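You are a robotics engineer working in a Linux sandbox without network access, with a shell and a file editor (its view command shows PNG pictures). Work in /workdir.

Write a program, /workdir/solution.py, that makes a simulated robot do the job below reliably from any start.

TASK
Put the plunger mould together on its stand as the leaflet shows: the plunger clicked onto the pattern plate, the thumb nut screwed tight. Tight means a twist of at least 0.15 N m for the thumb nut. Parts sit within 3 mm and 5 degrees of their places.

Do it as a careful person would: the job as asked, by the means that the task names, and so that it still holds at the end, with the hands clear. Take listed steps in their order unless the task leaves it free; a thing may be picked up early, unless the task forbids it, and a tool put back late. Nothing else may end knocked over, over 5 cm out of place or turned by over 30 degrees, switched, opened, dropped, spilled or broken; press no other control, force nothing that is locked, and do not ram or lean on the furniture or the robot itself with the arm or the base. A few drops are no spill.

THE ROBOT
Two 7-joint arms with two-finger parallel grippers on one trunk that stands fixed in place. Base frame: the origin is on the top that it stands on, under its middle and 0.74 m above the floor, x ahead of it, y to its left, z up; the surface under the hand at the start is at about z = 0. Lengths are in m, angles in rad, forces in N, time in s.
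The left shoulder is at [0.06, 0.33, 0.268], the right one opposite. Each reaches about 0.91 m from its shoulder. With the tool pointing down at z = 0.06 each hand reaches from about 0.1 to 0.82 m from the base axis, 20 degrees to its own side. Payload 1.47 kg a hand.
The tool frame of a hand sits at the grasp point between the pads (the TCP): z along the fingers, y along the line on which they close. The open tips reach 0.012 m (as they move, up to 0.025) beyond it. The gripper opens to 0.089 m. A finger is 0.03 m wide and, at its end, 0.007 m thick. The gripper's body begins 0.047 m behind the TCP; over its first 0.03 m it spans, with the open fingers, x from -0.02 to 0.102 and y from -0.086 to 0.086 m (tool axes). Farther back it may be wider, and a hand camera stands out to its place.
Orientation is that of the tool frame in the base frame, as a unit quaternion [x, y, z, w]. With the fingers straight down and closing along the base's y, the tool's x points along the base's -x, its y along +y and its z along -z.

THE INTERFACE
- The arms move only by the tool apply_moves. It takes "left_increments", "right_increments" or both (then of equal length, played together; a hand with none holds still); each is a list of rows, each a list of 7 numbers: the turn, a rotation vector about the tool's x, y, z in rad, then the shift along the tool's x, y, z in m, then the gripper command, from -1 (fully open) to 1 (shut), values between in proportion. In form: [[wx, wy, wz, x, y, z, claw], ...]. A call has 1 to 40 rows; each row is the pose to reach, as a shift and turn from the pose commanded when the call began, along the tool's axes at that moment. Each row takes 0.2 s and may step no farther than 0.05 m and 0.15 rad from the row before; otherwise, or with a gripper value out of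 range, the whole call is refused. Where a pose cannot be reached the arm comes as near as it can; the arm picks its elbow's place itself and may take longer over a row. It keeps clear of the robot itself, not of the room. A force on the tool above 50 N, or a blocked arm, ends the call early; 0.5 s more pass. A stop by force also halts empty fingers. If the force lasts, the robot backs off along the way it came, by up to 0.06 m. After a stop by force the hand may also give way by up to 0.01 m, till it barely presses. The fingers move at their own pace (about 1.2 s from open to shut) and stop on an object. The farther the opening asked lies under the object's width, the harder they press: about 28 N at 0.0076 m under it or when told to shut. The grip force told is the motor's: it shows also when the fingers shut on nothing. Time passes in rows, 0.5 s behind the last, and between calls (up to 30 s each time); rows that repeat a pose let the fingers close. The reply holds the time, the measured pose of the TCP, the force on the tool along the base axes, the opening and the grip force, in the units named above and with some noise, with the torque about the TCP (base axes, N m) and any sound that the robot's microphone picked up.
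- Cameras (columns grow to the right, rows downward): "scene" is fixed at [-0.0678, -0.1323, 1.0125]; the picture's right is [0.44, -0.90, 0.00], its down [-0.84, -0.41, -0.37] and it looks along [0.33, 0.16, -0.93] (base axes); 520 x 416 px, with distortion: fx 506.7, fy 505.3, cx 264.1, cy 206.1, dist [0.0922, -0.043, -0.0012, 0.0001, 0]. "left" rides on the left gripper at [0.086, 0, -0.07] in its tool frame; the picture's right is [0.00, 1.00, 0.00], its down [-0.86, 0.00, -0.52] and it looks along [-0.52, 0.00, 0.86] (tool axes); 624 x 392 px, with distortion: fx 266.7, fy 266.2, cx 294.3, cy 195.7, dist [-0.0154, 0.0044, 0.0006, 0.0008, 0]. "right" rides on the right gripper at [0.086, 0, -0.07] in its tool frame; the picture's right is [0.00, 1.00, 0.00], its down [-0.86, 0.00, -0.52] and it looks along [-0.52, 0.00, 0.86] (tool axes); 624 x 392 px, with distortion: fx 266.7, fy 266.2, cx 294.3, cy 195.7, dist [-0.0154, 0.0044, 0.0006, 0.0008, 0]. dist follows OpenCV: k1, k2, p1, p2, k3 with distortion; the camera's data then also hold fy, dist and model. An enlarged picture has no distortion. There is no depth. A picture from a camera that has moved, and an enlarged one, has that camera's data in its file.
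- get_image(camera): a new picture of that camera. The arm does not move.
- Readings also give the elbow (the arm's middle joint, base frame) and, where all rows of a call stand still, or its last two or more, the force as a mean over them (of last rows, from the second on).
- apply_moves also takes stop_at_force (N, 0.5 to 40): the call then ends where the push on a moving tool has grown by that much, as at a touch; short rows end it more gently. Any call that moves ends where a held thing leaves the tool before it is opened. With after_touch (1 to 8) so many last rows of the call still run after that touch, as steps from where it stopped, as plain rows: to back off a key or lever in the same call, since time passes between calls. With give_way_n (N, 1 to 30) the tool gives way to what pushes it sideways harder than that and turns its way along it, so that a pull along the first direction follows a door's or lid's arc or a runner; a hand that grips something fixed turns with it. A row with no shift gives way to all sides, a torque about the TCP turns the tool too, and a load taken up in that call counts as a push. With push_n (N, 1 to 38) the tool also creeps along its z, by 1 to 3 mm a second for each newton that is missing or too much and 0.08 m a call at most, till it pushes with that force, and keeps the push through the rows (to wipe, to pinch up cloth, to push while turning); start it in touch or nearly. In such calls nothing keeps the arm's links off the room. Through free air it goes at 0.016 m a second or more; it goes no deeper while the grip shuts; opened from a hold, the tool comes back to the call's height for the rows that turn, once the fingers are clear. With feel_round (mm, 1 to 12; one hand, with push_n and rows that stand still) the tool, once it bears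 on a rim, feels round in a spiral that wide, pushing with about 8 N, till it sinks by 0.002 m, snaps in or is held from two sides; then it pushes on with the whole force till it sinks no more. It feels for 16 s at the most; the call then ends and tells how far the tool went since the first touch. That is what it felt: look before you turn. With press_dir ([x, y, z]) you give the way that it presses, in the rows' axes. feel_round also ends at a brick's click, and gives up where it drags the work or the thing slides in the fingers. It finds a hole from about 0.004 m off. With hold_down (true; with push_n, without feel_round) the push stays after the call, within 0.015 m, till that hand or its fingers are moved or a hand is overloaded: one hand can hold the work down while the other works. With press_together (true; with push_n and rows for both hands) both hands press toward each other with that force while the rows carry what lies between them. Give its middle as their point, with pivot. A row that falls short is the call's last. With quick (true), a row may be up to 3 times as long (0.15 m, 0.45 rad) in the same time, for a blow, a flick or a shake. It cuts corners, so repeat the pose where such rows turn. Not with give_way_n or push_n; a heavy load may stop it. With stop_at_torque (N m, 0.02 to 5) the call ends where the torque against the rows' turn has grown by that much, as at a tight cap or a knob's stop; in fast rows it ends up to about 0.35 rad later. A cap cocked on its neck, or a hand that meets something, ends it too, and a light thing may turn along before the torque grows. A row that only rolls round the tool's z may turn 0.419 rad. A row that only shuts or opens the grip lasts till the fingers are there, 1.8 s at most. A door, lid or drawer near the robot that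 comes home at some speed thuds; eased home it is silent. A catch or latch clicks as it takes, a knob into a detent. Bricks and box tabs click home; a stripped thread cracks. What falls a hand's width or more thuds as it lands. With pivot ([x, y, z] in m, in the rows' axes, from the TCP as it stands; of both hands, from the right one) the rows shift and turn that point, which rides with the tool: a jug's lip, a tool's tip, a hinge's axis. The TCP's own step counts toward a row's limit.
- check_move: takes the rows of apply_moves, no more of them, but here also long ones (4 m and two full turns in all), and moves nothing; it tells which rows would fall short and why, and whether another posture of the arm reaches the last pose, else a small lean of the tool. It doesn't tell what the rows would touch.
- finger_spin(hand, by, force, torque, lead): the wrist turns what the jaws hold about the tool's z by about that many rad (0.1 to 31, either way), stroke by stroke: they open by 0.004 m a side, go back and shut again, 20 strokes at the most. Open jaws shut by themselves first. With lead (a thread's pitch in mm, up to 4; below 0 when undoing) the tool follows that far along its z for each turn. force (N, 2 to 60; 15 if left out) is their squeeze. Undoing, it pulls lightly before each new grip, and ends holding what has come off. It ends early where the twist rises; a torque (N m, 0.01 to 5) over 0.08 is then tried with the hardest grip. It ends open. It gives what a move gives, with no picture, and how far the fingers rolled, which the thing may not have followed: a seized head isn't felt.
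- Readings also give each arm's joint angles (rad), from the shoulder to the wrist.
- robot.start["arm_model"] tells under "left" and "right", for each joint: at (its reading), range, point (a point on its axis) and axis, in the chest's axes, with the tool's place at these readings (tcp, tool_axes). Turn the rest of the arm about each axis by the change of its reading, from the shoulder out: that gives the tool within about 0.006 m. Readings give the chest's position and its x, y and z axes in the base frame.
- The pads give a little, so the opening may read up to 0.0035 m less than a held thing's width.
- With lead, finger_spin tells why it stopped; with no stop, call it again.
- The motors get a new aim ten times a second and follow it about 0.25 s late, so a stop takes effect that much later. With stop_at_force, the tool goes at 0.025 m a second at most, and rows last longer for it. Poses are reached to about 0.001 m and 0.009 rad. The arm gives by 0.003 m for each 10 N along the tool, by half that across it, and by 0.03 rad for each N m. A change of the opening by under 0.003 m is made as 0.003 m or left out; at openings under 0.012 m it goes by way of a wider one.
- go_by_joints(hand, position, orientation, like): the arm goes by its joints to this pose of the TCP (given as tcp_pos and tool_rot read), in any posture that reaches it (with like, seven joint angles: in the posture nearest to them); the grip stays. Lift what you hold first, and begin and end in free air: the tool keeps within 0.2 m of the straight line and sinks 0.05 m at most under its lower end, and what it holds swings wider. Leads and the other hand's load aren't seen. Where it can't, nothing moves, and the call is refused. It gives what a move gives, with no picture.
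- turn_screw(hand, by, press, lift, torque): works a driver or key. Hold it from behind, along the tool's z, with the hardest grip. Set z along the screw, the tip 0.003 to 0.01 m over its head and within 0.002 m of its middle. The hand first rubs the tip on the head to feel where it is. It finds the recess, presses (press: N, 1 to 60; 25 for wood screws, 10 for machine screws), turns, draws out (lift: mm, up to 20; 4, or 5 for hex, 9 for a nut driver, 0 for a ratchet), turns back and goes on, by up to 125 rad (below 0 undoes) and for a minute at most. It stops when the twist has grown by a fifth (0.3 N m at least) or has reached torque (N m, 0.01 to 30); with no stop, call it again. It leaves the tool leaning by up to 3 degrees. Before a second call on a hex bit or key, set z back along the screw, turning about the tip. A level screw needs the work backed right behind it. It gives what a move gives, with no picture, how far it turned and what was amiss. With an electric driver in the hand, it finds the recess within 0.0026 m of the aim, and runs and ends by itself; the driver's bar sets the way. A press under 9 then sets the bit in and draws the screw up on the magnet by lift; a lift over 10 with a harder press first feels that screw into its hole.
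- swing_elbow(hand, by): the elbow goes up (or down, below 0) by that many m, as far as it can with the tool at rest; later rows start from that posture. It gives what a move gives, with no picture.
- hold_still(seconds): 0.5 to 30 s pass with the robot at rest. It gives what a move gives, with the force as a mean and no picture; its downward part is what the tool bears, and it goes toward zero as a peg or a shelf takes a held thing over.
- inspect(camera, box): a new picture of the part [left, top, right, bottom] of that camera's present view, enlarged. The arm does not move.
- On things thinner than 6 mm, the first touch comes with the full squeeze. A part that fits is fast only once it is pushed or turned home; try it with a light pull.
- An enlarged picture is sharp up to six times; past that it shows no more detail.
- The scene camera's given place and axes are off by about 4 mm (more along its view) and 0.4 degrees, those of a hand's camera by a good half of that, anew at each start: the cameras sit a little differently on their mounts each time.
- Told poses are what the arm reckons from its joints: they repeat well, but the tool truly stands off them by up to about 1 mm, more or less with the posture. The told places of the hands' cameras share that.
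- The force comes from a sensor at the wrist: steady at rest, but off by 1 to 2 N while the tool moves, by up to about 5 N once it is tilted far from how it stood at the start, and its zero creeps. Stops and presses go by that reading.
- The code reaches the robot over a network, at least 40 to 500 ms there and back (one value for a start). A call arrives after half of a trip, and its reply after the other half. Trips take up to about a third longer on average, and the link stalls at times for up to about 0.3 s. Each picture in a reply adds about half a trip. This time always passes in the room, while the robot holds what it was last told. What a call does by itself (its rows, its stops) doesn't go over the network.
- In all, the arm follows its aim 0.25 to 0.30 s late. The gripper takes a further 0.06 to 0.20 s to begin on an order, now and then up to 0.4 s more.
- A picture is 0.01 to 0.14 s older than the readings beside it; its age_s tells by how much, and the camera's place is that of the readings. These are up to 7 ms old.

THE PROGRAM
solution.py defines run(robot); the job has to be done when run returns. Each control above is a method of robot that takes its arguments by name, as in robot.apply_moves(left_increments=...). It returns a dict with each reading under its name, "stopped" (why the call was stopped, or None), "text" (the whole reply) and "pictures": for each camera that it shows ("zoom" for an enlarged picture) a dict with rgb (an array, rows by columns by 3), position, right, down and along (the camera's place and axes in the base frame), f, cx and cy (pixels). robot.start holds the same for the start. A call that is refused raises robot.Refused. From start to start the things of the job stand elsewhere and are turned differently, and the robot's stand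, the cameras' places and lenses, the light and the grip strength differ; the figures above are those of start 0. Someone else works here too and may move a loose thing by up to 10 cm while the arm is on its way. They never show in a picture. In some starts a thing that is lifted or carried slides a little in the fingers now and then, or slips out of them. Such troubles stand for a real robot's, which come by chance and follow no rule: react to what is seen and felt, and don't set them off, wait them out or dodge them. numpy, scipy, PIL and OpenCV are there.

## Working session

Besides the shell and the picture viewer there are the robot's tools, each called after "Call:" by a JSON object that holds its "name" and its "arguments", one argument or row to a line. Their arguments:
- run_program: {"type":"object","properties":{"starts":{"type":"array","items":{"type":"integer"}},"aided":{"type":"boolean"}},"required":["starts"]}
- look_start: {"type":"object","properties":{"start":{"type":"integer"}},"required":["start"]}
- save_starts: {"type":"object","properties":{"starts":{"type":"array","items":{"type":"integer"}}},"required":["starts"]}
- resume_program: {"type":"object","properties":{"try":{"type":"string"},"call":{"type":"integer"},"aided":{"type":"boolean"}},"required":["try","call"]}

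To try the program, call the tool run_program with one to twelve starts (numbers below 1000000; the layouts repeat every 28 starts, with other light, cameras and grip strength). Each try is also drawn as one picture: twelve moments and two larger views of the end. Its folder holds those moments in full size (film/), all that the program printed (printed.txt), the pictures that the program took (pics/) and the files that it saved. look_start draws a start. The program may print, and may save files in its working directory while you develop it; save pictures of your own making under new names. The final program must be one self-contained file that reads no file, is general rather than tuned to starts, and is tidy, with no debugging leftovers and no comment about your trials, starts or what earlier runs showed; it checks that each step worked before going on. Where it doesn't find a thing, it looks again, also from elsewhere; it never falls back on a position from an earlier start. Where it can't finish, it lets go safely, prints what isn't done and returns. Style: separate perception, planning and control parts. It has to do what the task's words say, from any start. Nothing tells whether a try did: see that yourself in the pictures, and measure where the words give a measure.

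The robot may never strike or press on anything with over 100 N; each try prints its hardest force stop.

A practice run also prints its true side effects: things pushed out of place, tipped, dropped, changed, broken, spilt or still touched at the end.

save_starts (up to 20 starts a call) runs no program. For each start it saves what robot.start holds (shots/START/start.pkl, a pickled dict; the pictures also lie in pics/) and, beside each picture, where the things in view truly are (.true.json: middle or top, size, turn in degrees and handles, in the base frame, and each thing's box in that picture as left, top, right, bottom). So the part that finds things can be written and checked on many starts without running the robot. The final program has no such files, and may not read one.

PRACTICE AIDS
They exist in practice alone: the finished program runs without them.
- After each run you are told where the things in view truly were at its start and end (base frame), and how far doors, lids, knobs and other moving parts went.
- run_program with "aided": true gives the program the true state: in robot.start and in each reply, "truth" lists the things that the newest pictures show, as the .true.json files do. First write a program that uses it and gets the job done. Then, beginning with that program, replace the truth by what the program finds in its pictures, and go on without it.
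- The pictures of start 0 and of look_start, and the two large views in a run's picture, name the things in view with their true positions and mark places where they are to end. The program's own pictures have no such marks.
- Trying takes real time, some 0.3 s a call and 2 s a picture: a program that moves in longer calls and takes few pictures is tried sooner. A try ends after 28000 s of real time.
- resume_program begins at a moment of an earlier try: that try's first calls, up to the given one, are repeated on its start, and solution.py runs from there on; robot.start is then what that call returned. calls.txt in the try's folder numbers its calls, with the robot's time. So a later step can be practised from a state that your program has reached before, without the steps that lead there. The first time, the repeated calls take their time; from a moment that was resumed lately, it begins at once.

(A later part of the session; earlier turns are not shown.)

```bash
cd /workdir && cat src/50_arm.py; sed -n 1,230p src/60_job.py
```

```text
# =============================================================================
# Control: the robot's calls
# =============================================================================

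GIVE = 0.0003       # how far the arm gives along the tool for each newton
SHUT = 1.0
FAST_ROLL = 0.41    # the most that a row rolls the wrist


def claw_for(gap):
    return float(max(1 - 2 * gap / FULL_GAP, -1))


class Rig:
    """The robot, with the newest readings of both arms."""

    def __init__(self, robot):
        self.robot = robot
        self.arms = {hand: Arm(self, hand, robot.start) for hand in HANDS}
        self.sounds = []

    def call(self, control, **arguments):
        """Make one of the robot's calls, and note the readings and sounds in its reply."""
        try:
            reply = getattr(self.robot, control)(**arguments)
        except self.robot.Refused as refusal:
            raise Refusal(f"the robot refused a call: {refusal}") from None
        for arm in self.arms.values():
            arm.read(reply)
        self.sounds += [line for line in reply["text"].splitlines() if line.startswith("heard")]
        return reply

    def rest(self):
        """Let the arms come to rest, and take steady readings."""
        self.call("hold_still", seconds=0.5)

    def robot_balls(self):
        """Centres and radii of balls that cover the robot in pictures."""
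        arms = [replace(arm.body, load=None).balls() for arm in self.arms.values()]
        balls = np.vstack([np.vstack(arms) * (1, 1, 1, 1.1) + (0, 0, 0, 0.003),
                           balls_along(MAST, 0.6) + (0, 0, 0, 0.005),
                           [(*arm.body.chain.foot, 0.072) for arm in self.arms.values()]])
        return balls[:, :3], balls[:, 3]


class Arm:
    """One arm with its gripper and camera."""

    def __init__(self, rig, hand, start):
        self.rig, self.hand = rig, hand
        self.body = Body(Chain(start, hand), np.zeros(7), FULL_GAP)
        self.claw, self.grip = -1.0, None
        self.lens, self.mount, self.balance = start["pictures"][hand], CAMERA, None
        self.tool = self.force = self.torque = None
        self.read(start)

    def read(self, reply):
        def get(name):
            return np.array(reply[f"{self.hand}_{name}"], float)

        if f"{self.hand}_tcp_pos" in reply:
            self.tool = pose(Rotation.from_quat(get("tool_rot")).as_matrix(), get("tcp_pos"))
            self.force, self.torque = get("ft_force"), get("wrist_torque")
            self.body.joints, self.body.gap = get("joint angles"), float(get("finger_gap"))

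    @property
    def held(self):
        """The load, in the base frame."""
        return self.body.load.moved(self.tool)

    def picture(self):
        return self.rig.call("get_image", camera=self.hand)["pictures"][self.hand]

    def close_up(self, points, margin):
        """An enlarged picture of the points, with a margin (m) round them."""
        whole = Picture(self.lens, self.tool @ self.mount)
        pixels, border = whole.project(points), margin * whole.focal[0] / whole.depth(points).min()
        size = (whole.width, whole.height)
        low, high = np.clip(pixels.min(0) - border, 0, size), np.clip(pixels.max(0) + border, 0, size)
        if (high - low).min() < 12:
            raise Trouble("what was to be looked at is out of view")
        reply = self.rig.call("inspect", camera=self.hand, box=[int(edge) for edge in (*low, *high)])
        return Picture(reply["pictures"]["zoom"], self.tool @ self.mount)

    def fingers(self):
        return finger_blocks(self.tool, self.body.gap)

    def play(self, rows, **options):
        """Run rows of (turn, shift, claw); without a claw the grip stays as it is."""
        rows = [[*map(float, row), self.claw][:7] for row in rows]
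        self.claw = rows[-1][6]
        return self.checked(self.rig.call("apply_moves", **{f"{self.hand}_increments": rows}, **options), bool(options))

    def checked(self, reply, may_stop):
        """The reply of a move, unless it shows that the load is lost or that the arm ran into something."""
        load = self.body.load
        if load and (self.body.gap < 0.6 * self.grip.width or "left the tool" in (reply["stopped"] or "")):
            self.body.load = None
            raise Trouble(f"the {load.kind.name} slipped out of the fingers")
        if reply["stopped"] and not may_stop:
            raise Trouble(f"the {self.hand} arm was stopped: {reply['stopped']}")
        return reply

    def miss(self, target):
        """The turn and shift that lead to a pose, in the tool frame."""
        change = inverse(self.tool) @ target
        return np.r_[rotation_vector(change), place_of(change)]

    def rows_to(self, target, stride=0.02, twist=0.14):
        """Rows that lead straight to a pose, each by a stride (m) or twist (rad) at most."""
        change = self.miss(target)
        count = int(np.clip(np.ceil(max(norm(change[:3]) / twist, norm(change[3:]) / stride)), 1, 40))
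        return np.linspace(0, change, count + 1)[1:]

    def confirm(self, target):
        """Make sure that the tool has got to a pose."""
        left = self.miss(target)
        if norm(left[3:]) > 0.005 or norm(left[:3]) > 0.05:
            raise Trouble(f"the {self.hand} arm falls short of a pose")

    def move(self, target):
        """Go straight to a pose through free air."""
        self.play(self.rows_to(target))
        self.confirm(target)

    def rise(self, height):
        """Go straight up, as far as the arm can."""
        self.play(self.rows_to(shift(Z * height) @ self.tool))

    def feel(self, target, force=3.0, stride=0.003):
        """Go slowly toward a pose until something is touched; tells whether it was."""
        touched = bool(self.play(self.rows_to(target, stride), stop_at_force=force)["stopped"])
        if not touched:
            self.confirm(target)
        return touched

    def roll(self, angle, twist=0.14, **options):
        """Roll about the tool's axis; tells whether that was stopped."""
        count = max(int(np.ceil(abs(angle) / twist)), 1)
        return bool(self.play(np.linspace(0, (0, 0, angle, 0, 0, 0), count + 1)[1:], **options)["stopped"])

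    def regrip(self, target, gap):
        """Open, roll to a pose and shut again. Gives the torque that was read with open fingers."""
        self.open(gap)
        self.roll(self.miss(target)[2], FAST_ROLL)
        if norm(self.miss(target)[3:]) > 0.001:
            self.move(target)
        unloaded = self.torque
        self.shut()
        return unloaded

    def press(self, force, rows=5, **options):
        """Push straight down with a force."""
        down = [float(part) for part in -Z @ self.tool[:3, :3]]
        return self.play(np.zeros((rows, 6)), push_n=force, press_dir=down, **options)

    def ease(self, unloaded):
        """Take a downward push off, till the force reads as it did in free air."""
        for _ in range(3):
            push = (self.force - unloaded)[2]
            if push < 2.0:
                return
            self.play(self.rows_to(shift(Z * GIVE * push) @ self.tool))

    def follow(self, postures):
        """Go by the joints through postures, in short legs. Gives the leg (start, end) that is refused, if any."""
        chain = self.body.chain
        for start, end in itertools.pairwise(postures):
            legs = int(np.ceil(np.max(np.abs(end - start) / (0.7, 0.7, 0.7, 0.7, 0.7, 0.7, 1.6)) + 1e-6))
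            for joints in np.linspace(start, end, legs + 1)[1:]:
                tool = chain.tool(joints)
                try:
                    reply = self.rig.call("go_by_joints", hand=self.hand, position=place_of(tool).tolist(),
                                          like=joints.tolist(),
                                          orientation=Rotation.from_matrix(tool[:3, :3]).as_quat().tolist())
                except Refusal:
                    return self.body.joints, joints
                self.checked(reply, may_stop=False)
        return None

    def open(self, gap):
        self.body.load = None
        self.claw = claw_for(gap)
        if abs(self.body.gap - gap) > 0.002:
            self.play(np.zeros((1, 6)))

    def shut(self):
        self.claw = SHUT
        self.play(np.zeros((1, 6)))


# =============================================================================
# The job
# =============================================================================

TRIES = 20
SNUG, TIGHT = 0.09, 0.15        # twists of the nut (N m)
PITCH = 0.001           # of the nut's thread
THREAD = 0.0055         # how far over its seat the nut is when it has just caught
HANDLE_PLAY = 0.12      # how far the handle turns either way on its square
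NUT_OPENING, HANDLE_OPENING = 0.042, 0.04
# How far over its seat a part may be when the hand has lowered it.
HOME = {PLATE: 0.002, PLUNGER: 0.0055, BARREL: 0.003, SPRING: 0.012, COLLAR: 0.003, HANDLE: 0.003, NUT: 0.0105}
# How far over its seat a part may seem in a picture without hanging on something.
SEEMS_HOME = {PLATE: 0.0035, PLUNGER: np.inf, BARREL: 0.01, SPRING: np.inf, COLLAR: 0.007, HANDLE: 0.008, NUT: np.inf}


class Job:
    """The steps of the job, each of which looks, plans, moves and checks; and how far it has got."""

    def __init__(self, robot):
        self.rig = Rig(robot)
        self.arms = self.rig.arms
        self.world = self.planner = self.site = None
        self.lookouts = {}
        self.unsure = set()                 # loose parts that have moved unseen
        self.spot = np.array([0.3, 0, 0])   # where something last went wrong
        self.stand_settled = self.clicked = self.tight = False

    # ---- Looking round ----

    def sweep(self, arm):
        """Four pictures all round, by rolling the wrist: (picture, the tool's pose, the robot's balls) each."""
        joints, shots = arm.body.joints, []
        for roll in np.copysign(1, joints[6]) * (np.clip(abs(joints[6]), 1.8, 2.9) - np.arange(4) * np.pi / 2):
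            arm.follow([arm.body.joints, np.r_[joints[:6], roll]])
            shots.append((arm.picture(), arm.tool, self.rig.robot_balls()))
        return shots

    @staticmethod
    def views_of(arm, shots):
        return [View(Picture(data, tool @ arm.mount), arm.balance, balls) for data, tool, balls in shots]

    def first_look(self):
        """Look round from over the places where the hands start, and learn the cameras and the table."""
        views = []
        for arm in self.arms.values():
            arm.open(FULL_GAP)
            arm.rise(max(0.36 - arm.tool[2, 3], 0))
            self.lookouts[arm.hand] = arm.body.joints
        for arm in self.arms.values():
            shots = self.sweep(arm)
            arm.mount = camera_mount([data for data, _, _ in shots], arm.body.gap)
            arm.balance = white_balance([Picture(data, tool @ arm.mount) for data, tool, _ in shots])
            views += self.views_of(arm, shots)
        self.world = World(find_table(views), {}, {})
        self.planner = Planner({hand: arm.body for hand, arm in self.arms.items()}, self.world)
        self.take_stock(views)
        if not self.world.mould or any(kind not in self.world.loose for kind in PARTS):
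            self.look_round(elsewhere=True)

    def go_up(self, elsewhere=False):
        """Take the hands to where they first looked round from, or to other high places."""
        for hand in sorted(HANDS, key=lambda hand: -self.arms[hand].tool[2, 3]):
            goals = itertools.chain([] if elsewhere else [self.lookouts[hand]],
                                    itertools.islice(self.planner.lookouts(hand, self.spot), 4))
            if any(self.travel(hand, goal) for goal in goals):
                self.arms[hand].open(FULL_GAP)

    def look_round(self, elsewhere):
        self.go_up(elsewhere)
        self.take_stock([view for hand, arm in self.arms.items() if self.planner.can_roll(hand, arm.body.joints)
                         for view in self.views_of(arm, self.sweep(arm))])

    def take_stock(self, views):
        """Note where the views show the things. What they do not show is taken to be where it was."""
        world = self.world
        known = world.mould.get(STAND)
        riders = [part.moved(inverse(known.frame)) for kind, part in world.mould.items() if kind is not STAND]
        found = find_things(views, world.table, {**world.loose, **world.mould}, riders)
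        stand = found.pop(STAND, None)
        for kind, thing in found.items():
            if kind not in PARTS or not known:
                world.loose[kind] = thing
            elif kind not in world.loose or norm(thing.middle - world.loose[kind].middle) > 0.01:
                world.loose[kind] = thing
                self.unsure.add(kind)
        if stand and not known:
            world.mould[STAND] = stand
        elif stand and norm(stand.middle - known.middle) > 0.006:
            world.shift_mould(stand.middle - known.middle)

    # ---- Getting about ----

    def travel(self, hand, goal):
        """Take an arm to a posture; tells whether there was a way."""
        arm, barred = self.arms[hand], []
        if np.allclose(arm.body.joints, goal, atol=0.01):
            return True
        while len(barred) < 4 and (path := self.planner.path(hand, goal, barred)) is not None:
            refused = arm.follow(path)
            if not refused:
                return True
            barred.append(refused)
        return False

    def make_way(self, *sites):
        """Take the idle arm to one place after another out of the way of the other's sites; yields at each."""
        idle = other(sites[0].hand)
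        return (goal for goal in self.planner.retreats(idle, np.vstack([site.postures for site in sites]))
                if self.travel(idle, goal))

    def bring(self, site, alone=True):
        """Take a hand to where it looks at a site."""
        self.site = site
        if not any(self.travel(site.hand, site.postures[0]) for _ in (self.make_way(site) if alone else [None])):
            raise Trouble(f"the {site.hand} arm finds no way to the {site.part.kind.name}")
        self.rig.rest()

    def lift_clear(self, arm):
        for _ in range(8):
            if not self.planner.is_clear(arm.hand):
                arm.rise(0.03)

    # ---- Looking closely ----

    def blockers(self, arm, *without):
        """All that may hide something from an arm's camera."""
        return [thing for thing in self.world.things()
                if thing.kind not in without] + arm.fingers() + ([arm.held] if arm.body.load else [])

    def see_loose(self, arm, part):
        """Measure and note where a loose part is."""
        picture, blockers = arm.close_up(corners_of(part), 0.014), self.blockers(arm, part.kind)
        del self.world.loose[part.kind]
        seen = (measure_hanging if self.world.is_over_mould(part) else measure_resting)(picture, part, blockers)
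        if not seen or not has_colour(picture, arm.balance, seen):
            raise Trouble(f"the {part.kind.name} is not where it was")
        self.world.loose[part.kind] = seen
        return seen

    def examine(self, kind):
        """Go and look closely how a loose part rests."""
        part = self.world.loose[kind]
        site = self.planner.close_look(part)
        arm = self.arms[site.hand]
        arm.open(FULL_GAP)
        self.bring(site)
        picture = arm.close_up(corners_of(self.world.loose.pop(kind)), 0.025)
        seen = measure_fallen(picture, part, self.blockers(arm), arm.balance)
        if not seen or not has_colour(picture, arm.balance, seen):
            raise Trouble(f"the {kind.name} is not where it seemed to be")
        self.world.loose[kind] = seen
        self.unsure.discard(kind)

    def see_load(self, arm):
        """Measure how the load sits in the fingers; tells whether that is still about as it was taken."""
        held = arm.held
        if held.kind is SPRING:     # its turns look all alike, and it has room to spare on the rod
            return True
        picture = arm.close_up(corners_of(held), 0.01)
        seen = measure_held(picture, held, arm.tool, arm.body.gap, self.world.things())
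        if seen:
            arm.body.load = seen.moved(inverse(arm.tool))
        return seen and angle_between(axis_of(seen.frame), axis_of(held.frame)) < (0.05 if held.kind is NUT else 0.2)

    def see_mould(self, arm):
        """Measure where the stand is, and how far the parts stand aside on it."""
        world = self.world
        picture = arm.close_up(np.concatenate([corners_of(part) for part in world.mould.values()]), 0.012)
        rounds = [kind for kind in world.mould if kind not in (SPRING, HANDLE, NUT)]

        def aside(kinds, reach):
            return measure_mould(picture, [world.mould[kind] for kind in kinds], self.blockers(arm, *kinds), reach)

        whole = aside(rounds, 0.012)
        if whole is None:
            raise Trouble("the mould is not where it was")
        world.shift_mould(whole)
        if rounds[1:]:
            stand, parts = aside(rounds[:1], 0.002), aside(rounds[1:], 0.002)
            if stand is not None and parts is not None:
                world.shift_mould(stand)
                world.shift_mould(parts - stand, but=STAND)
        if rounds[-1] is PLATE and arm.body.load and not has_colour(picture, arm.balance, world.mould[PLATE]):
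            del world.mould[PLATE]
            raise Trouble("the pattern plate is no longer on the stand")

    def see_top(self, arm):
        """Measure more finely where the plunger's tip is, or the nut on it. Gives the picture."""
        world = self.world
        part = world.mould.get(NUT) or world.mould[PLUNGER]
        picture = arm.close_up(np.array([world.top(), world.top() - 0.03 * Z]), 0.016)
        aside = measure_mould(picture, [part], self.blockers(arm, part.kind), 0.002)
        if aside is not None:
            world.shift_mould(aside, but=STAND)
        elif part.kind is NUT and not has_colour(picture, arm.balance, part):
            del world.mould[NUT]
            raise Trouble("the thumb nut is no longer on the plunger")
        return picture

    def see_square(self, arm, picture, yaw):
        """A yaw of the handle that matches the square under the plunger's tip, up to a stroke on from the given one."""
        shank = Thing(SHANK, self.world.seated(HANDLE, yaw - STROKE / 2).frame)
        return (measure_yaw(picture, shank, self.blockers(arm), np.pi / 2) or shank).yaw

    def see_handle(self, arm, yaw):
        """The handle as it is turned on the mould; of its two yaws, that nearer to the given one."""
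        handle = self.world.seated(HANDLE, yaw)
        picture = arm.close_up(circle(HANDLE.radius, 0, 12) + handle.top, 0.008)
        seen = measure_yaw(picture, handle, self.blockers(arm, HANDLE), np.pi)
        if not seen:
            raise Trouble("the handle is not to be seen on the mould")
        return self.world.seated(HANDLE, seen.yaw)

    def see_seated(self, arm, part, felt_home):
        """Look whether a part sits on the mould, and note it there; or as loose if it hangs too high."""
        world, kind = self.world, part.kind
        rise = 0.015 if felt_home else np.clip(world.top()[2] - SEAT[kind], 0.006, 0.065)
        world.mould.pop(kind, None)
        picture = arm.close_up(np.r_[corners_of(part), corners_of(part) + rise * Z], 0.012)
        seen = measure_height(picture, part, self.blockers(arm), rise, any_yaw=not felt_home)
        if not (seen or felt_home) or not has_colour(picture, arm.balance, seen or part):
            raise Trouble(f"the {kind.name} is not in sight")
        if seen and (seen.frame[2, 3] - SEAT[kind] > SEEMS_HOME[kind] or (kind is PLUNGER and not self.clicked)):
            world.loose[kind] = seen
        else:
            world.mould[kind] = Thing(kind, shift(place_of(part.frame)) @ turn(Z * (seen or part).yaw))
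```

```bash
cd /workdir && sed -n 231,600p src/60_job.py
```

```text
    def look_on_mould(self, kind):
        """Look whether a part that is not on the table has got onto the mould."""
        grip, site = self.planner.viewpoint(kind)
        arm = self.arms[site.hand]
        arm.open(grip.opening)
        self.bring(site)
        self.see_mould(arm)
        self.see_seated(arm, self.let_go_at(kind), felt_home=False)

    def let_go_at(self, kind, yaw=0.0):
        """A part where the hand leaves it on the mould."""
        return self.world.seated(kind, yaw).moved(shift(Z * THREAD * (kind is NUT)))

    # ---- Moving a part ----

    def grasp(self, arm, tool, width, name):
        """Come up to a thing that is between the open fingers at a pose, and shut on it."""
        if arm.feel(tool, stride=0.004):
            if norm(arm.miss(tool)[3:]) > 0.002:
                raise Trouble(f"the fingers met something at the {name}")
            arm.rise(0.001)     # the fingertips have just reached the table
        arm.shut()
        if abs(arm.body.gap - width) > 0.003:
            raise Trouble(f"the fingers missed the {name}")

    def take(self, site, grip):
        """Measure a loose part, grip it and lift it."""
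        arm, world = self.arms[site.hand], self.world
        arm.open(grip.opening)
        self.bring(site)
        part = self.see_loose(arm, site.part)
        look, hover, bottom = line_to_part(part, placing(grip.load(site.part), part, site.poses[-1]),
                                           grip.width, world.lift(part))
        arm.move(hover)
        self.grasp(arm, bottom, grip.width, part.kind.name)
        load = world.loose.pop(part.kind).moved(inverse(arm.tool))
        arm.body.load, arm.grip = load.moved(shift(-Y * load.middle[1])), grip
        arm.move(hover)
        arm.move(look)

    def put_down(self, site):
        """Set the load down on the table, by touch."""
        arm = self.arms[site.hand]
        self.bring(site)
        steady = self.see_load(arm)
        tool = placing(arm.body.load, site.part, site.poses[-1])
        look, hover, bottom = line_to_part(site.part, tool, arm.grip.width, self.world.lift(site.part))
        unloaded = arm.force
        early = arm.feel(hover, 6.0, 0.005) or arm.feel(shift(Z * 0.005) @ bottom)
        if not early:
            arm.feel(shift(Z * -0.004) @ bottom, 2.0, 0.001)
        arm.ease(unloaded)
        arm.open(arm.grip.opening)
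        self.world.loose[site.part.kind] = site.part
        if early or not steady or site.part.rest in site.part.kind.falls or arm.grip.turning:
            self.unsure.add(site.part.kind)
        arm.move(hover)
        arm.move(look)

    def put_on(self, site):
        """Line the load up with the mould, lower it home, let go, and see that it sits there."""
        arm, kind, world = self.arms[site.hand], site.part.kind, self.world
        yaw = site.part.yaw
        self.bring(site)
        if not self.see_load(arm):
            raise Trouble(f"the {kind.name} has slid in the fingers")
        self.see_mould(arm)
        if PLUNGER in world.mould:
            picture = self.see_top(arm)
            yaw = self.see_square(arm, picture, yaw) if kind is HANDLE else yaw
        goal = world.seated(kind, yaw)
        _, hover, bottom = line_to_seat(goal, placing(arm.body.load, goal, site.poses[-1]), world.top(),
                                        arm.grip.opening)
        arm.move(hover)
        arm.feel(shift(Z * (world.top()[2] + 0.004 - SEAT[kind])) @ bottom, stride=0.005)
        unloaded = arm.force
        self.rig.sounds.clear()
        self.lower(arm, bottom, unloaded)
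        if kind is PLUNGER:
            self.click(arm)
        world.mould[kind], arm.body.load = self.let_go_at(kind, arm.held.yaw), None
        if kind is NUT:
            arm.press(6)
            arm.roll(STROKE, push_n=6)
        arm.ease(unloaded)
        if kind is PLUNGER:
            self.centre(arm, place_of(bottom))
        arm.open(arm.grip.opening)
        arm.rise(hover[2, 3] - arm.tool[2, 3])
        self.rig.rest()
        self.see_seated(arm, world.mould[kind], felt_home=True)

    def lower(self, arm, bottom, unloaded):
        """Lower the load onto the mould until it is home, feeling round wherever it hangs."""
        kind = arm.body.load.kind

        def to_go():
            return arm.held.frame[2, 3] - SEAT[kind]

        for attempt in range(6):
            arm.feel(shift(Z * -0.002) @ bottom, 3.0, 0.002)
            if attempt and to_go() > HOME[kind]:
                self.see_load(arm)
            if to_go() < HOME[kind]:
                return
            if kind is HANDLE and to_go() < 0.0155:
                arm.press(5)
                arm.roll(STROKE if attempt % 2 else -STROKE, 0.1, push_n=5)
            else:
                arm.press(8, feel_round=4)
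            arm.ease(unloaded)
            bottom = shift(-Z * to_go()) @ arm.tool
        raise Trouble(f"the {kind.name} does not go on")

    def click(self, arm):
        """Press the plunger onto the plate until it is heard to take."""
        for force, options in ((25, {}), (33, {}), (28, {"feel_round": 3})):
            arm.press(force, **options)
            if any("snap" in sound or "click" in sound for sound in self.rig.sounds):
                self.clicked = True
                return
        raise Trouble("the plunger does not click onto the plate")

    def centre(self, arm, aimed):
        """With the plunger in the fingers, taken there by aiming at a point, set the plate in the stand's middle."""
        aside = self.world.off_centre()
        if norm(aside) > 0.0007:
            middle = shift((aimed - aside - place_of(arm.tool)) * (1, 1, 0)) @ arm.tool
            arm.move(shift(Z * 0.002) @ middle)
            arm.feel(middle, 2.0, 0.001)
            self.world.shift_mould(-aside, but=STAND)

    def fit(self, kind):
        """Put a part on the mould, by way of the table if need be."""
        if kind not in self.world.loose:
            self.look_on_mould(kind)
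        for _ in range(7):
            if kind in self.world.mould:
                return
            if kind in self.unsure and not self.world.is_over_mould(self.world.loose[kind]):
                self.examine(kind)
            self.unsure.add(kind)
            transfer = self.planner.transfer(self.world.loose[kind])
            self.unsure.remove(kind)
            next(self.make_way(transfer.pick, transfer.drop), None)
            self.take(transfer.pick, transfer.grip)
            (self.put_on if transfer.final else self.put_down)(transfer.drop)
        raise Trouble(f"the {kind.name} does not get onto the mould")

    def settle_stand(self):
        """If the hands cannot work well where the stand is, set it a little aside."""
        found = self.planner.stand_shift()
        if found:
            grip, site, by = found
            arm = self.arms[site.hand]
            arm.open(grip.opening)
            self.bring(site)
            self.see_mould(arm)
            _, hover, bottom = shift(self.world.top() - site.part.top) @ site.poses
            arm.move(hover)
            self.grasp(arm, bottom, grip.width, STAND.name)
            self.stand_settled = True
            if not arm.feel(shift(Z * 0.005) @ bottom, 15.0, 0.001):
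                arm.feel(shift(by + Z * 0.005) @ bottom, 8.0)
            moved = (place_of(arm.tool) - place_of(bottom)) * (1, 1, 0)
            arm.move(shift(moved) @ bottom)
            self.world.shift_mould(moved)
            arm.open(grip.opening)
            arm.move(shift(moved) @ hover)
        self.stand_settled = True

    # ---- Screwing the nut tight ----

    def over_nut(self, arm, site):
        """From where it looks, bring the open hand down round the nut. Gives the tool's pose there."""
        self.see_top(arm)
        bottom = shift((self.world.top() - site.part.top) * (1, 1, 0) + 0.004 * Z) @ site.poses[-1]
        arm.move(shift(Z * 0.03) @ bottom)
        self.grasp(arm, bottom, FITTING_GRIPS[NUT][0].width, NUT.name)
        return bottom

    def swing_handle(self, arm, site, yaw):
        """Turn the nut, which takes the plunger and handle along, until the handle has a yaw."""
        for _ in range(5):
            self.see_mould(arm)
            handle = self.world.mould[HANDLE] = self.see_handle(arm, yaw)
            if abs(wrap(handle.yaw - yaw)) < 0.12:
                return
            to_go = (handle.yaw - yaw) % np.pi
            bottom, strokes = self.over_nut(arm, site), int(np.ceil(to_go / STROKE))
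            for _ in range(strokes):
                arm.regrip(bottom, NUT_OPENING)
                arm.roll(to_go / strokes)
            arm.open(NUT_OPENING)
            arm.rise(0.03)
            arm.move(site.poses[0])
            self.rig.rest()
        raise Trouble("the handle does not turn to where it can be held")

    def run_down(self, arm, bottom, push=0):
        """Turn the nut until it is snug; a push keeps the plunger from turning along. Gives the number of strokes."""
        for stroke in range(1, 40):
            force = arm.force
            if push:
                arm.press(push, rows=2)
            arm.roll(STROKE + arm.miss(bottom)[2], FAST_ROLL, **({"push_n": push} if push else {}))
            torque = arm.torque[2]
            if push:
                arm.ease(force)
            if torque - arm.regrip(bottom, NUT_OPENING)[2] > SNUG:
                return stroke
            nut = self.world.mould[NUT]
            self.world.mould[NUT] = nut.moved(shift(-Z * min(PITCH * STROKE / (2 * np.pi),
                                                             nut.frame[2, 3] - SEAT[NUT])))
        raise Trouble("the thumb nut does not get snug")

    @staticmethod
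    def square_up(arm, bottom):
        """Undo the snug nut until the plunger turns with it, and bring the plunger back into the handle's play."""
        for _ in range(3):
            arm.regrip(bottom @ turn(Z * STROKE), NUT_OPENING)
            arm.roll(-STROKE, FAST_ROLL)
        arm.roll(HANDLE_PLAY / 2)

    @staticmethod
    def wrench(arm, bottom):
        """Turn the snug nut on in small steps until it takes a twist well over the one asked."""
        most = 0.0
        for enough in TIGHT * np.array([2.3, 2.3, 2.1, 1.8, 1.5, 1.3]):
            unloaded = arm.regrip(bottom, NUT_OPENING)[2]
            for _ in range(32):
                arm.roll(0.05 if most > TIGHT else 0.2, FAST_ROLL)
                twist = arm.torque[2] - unloaded
                most = max(most, twist)
                if twist > enough:
                    return
                if abs(arm.miss(bottom)[2]) > STROKE:
                    break
        raise Trouble("the thumb nut does not get tight")

    def screw(self, arm, bottom):
        """Screw the nut tight, with the handle true on its square."""
        self.run_down(arm, bottom)
        for _ in range(3):
            self.square_up(arm, bottom)
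            if self.run_down(arm, bottom, push=15) <= 5:
                break
        self.wrench(arm, bottom)

    def tighten(self):
        """One hand holds the handle while the other screws the nut down on it."""
        hold, twist = self.planner.tightening(self.world.mould[HANDLE].yaw)
        holder, turner = self.arms[hold.hand], self.arms[twist.hand]
        turner.open(NUT_OPENING)
        self.bring(twist)
        self.swing_handle(turner, twist, hold.part.yaw)
        holder.open(HANDLE_OPENING)
        self.bring(hold)
        self.see_mould(holder)
        look, near, held = self.world.mould[HANDLE].frame @ inverse(hold.part.frame) @ hold.poses
        holder.move(near)
        try:
            self.grasp(holder, held, FITTING_GRIPS[HANDLE][0].width, HANDLE.name)
            self.bring(twist, alone=False)
            self.screw(turner, self.over_nut(turner, twist))
        finally:
            turner.open(NUT_OPENING)
            self.lift_clear(turner)
            holder.open(HANDLE_OPENING)
            holder.move(near)
            holder.move(look)
        self.rig.rest()
        nut = self.world.mould[NUT] = self.world.seated(NUT)
        self.see_mould(holder)
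        seen = measure_height(holder.close_up(corners_of(nut), 0.015), nut, self.blockers(holder, NUT), 0.009)
        if seen and seen.frame[2, 3] - SEAT[NUT] > 0.004:
            raise Trouble("the thumb nut binds before it is home")
        self.tight = True

    # ---- The whole job ----

    def carry_on(self):
        """Do all that is left of the job."""
        if not self.world:
            self.first_look()
        if not self.world.mould:
            raise Trouble("the stand is not in sight")
        if not self.stand_settled:
            self.settle_stand()
        for kind in PARTS:
            if kind not in self.world.mould:
                self.fit(kind)
        self.tighten()

    def free_hands(self):
        """Let go of what is not a load, lift the hands clear, the higher one first, and put loads down."""
        for arm in sorted(self.arms.values(), key=lambda arm: -arm.tool[2, 3]):
            if arm.claw == SHUT and not arm.body.load:
                arm.open(min(arm.body.gap + 0.016, FULL_GAP))
            self.lift_clear(arm)
        for hand, arm in self.arms.items():
            if arm.body.load:
                self.put_down(self.planner.aside(hand, arm.grip))

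    def recover(self, elsewhere):
        """After a step went wrong: shun its site, free the hands and see anew where things are."""
        if self.site:
            self.planner.failed.append(self.site)
            self.spot = self.site.part.middle
            self.site = None
        if self.world:
            self.free_hands()
            self.look_round(elsewhere)

    def leave(self):
        """End with empty hands, high over the table."""
        if self.world:
            self.free_hands()
            self.go_up()

    def undone(self):
        fitted = self.world.mould if self.world else {}
        return [f"the {kind.name} is not on the mould"
                for kind in PARTS if kind not in fitted] + ["the thumb nut is not tight"] * (not self.tight)


def run(robot):
    """Do the job, picking it up again after each step that goes wrong."""
    job = Job(robot)
    for attempt in range(TRIES):
        try:
            if attempt:
                job.recover(elsewhere=attempt % 2 == 0)
            job.carry_on()
            break
        except Trouble as trouble:
            print(f"A step went wrong: {trouble}.")
    for _ in range(3):
        try:
            job.leave()
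            break
        except Trouble as trouble:
            print(f"While leaving: {trouble}.")
    print("Not done: " + "; ".join(job.undone()) + "."
          if job.undone() else "The mould is put together and the thumb nut is tight.")
```

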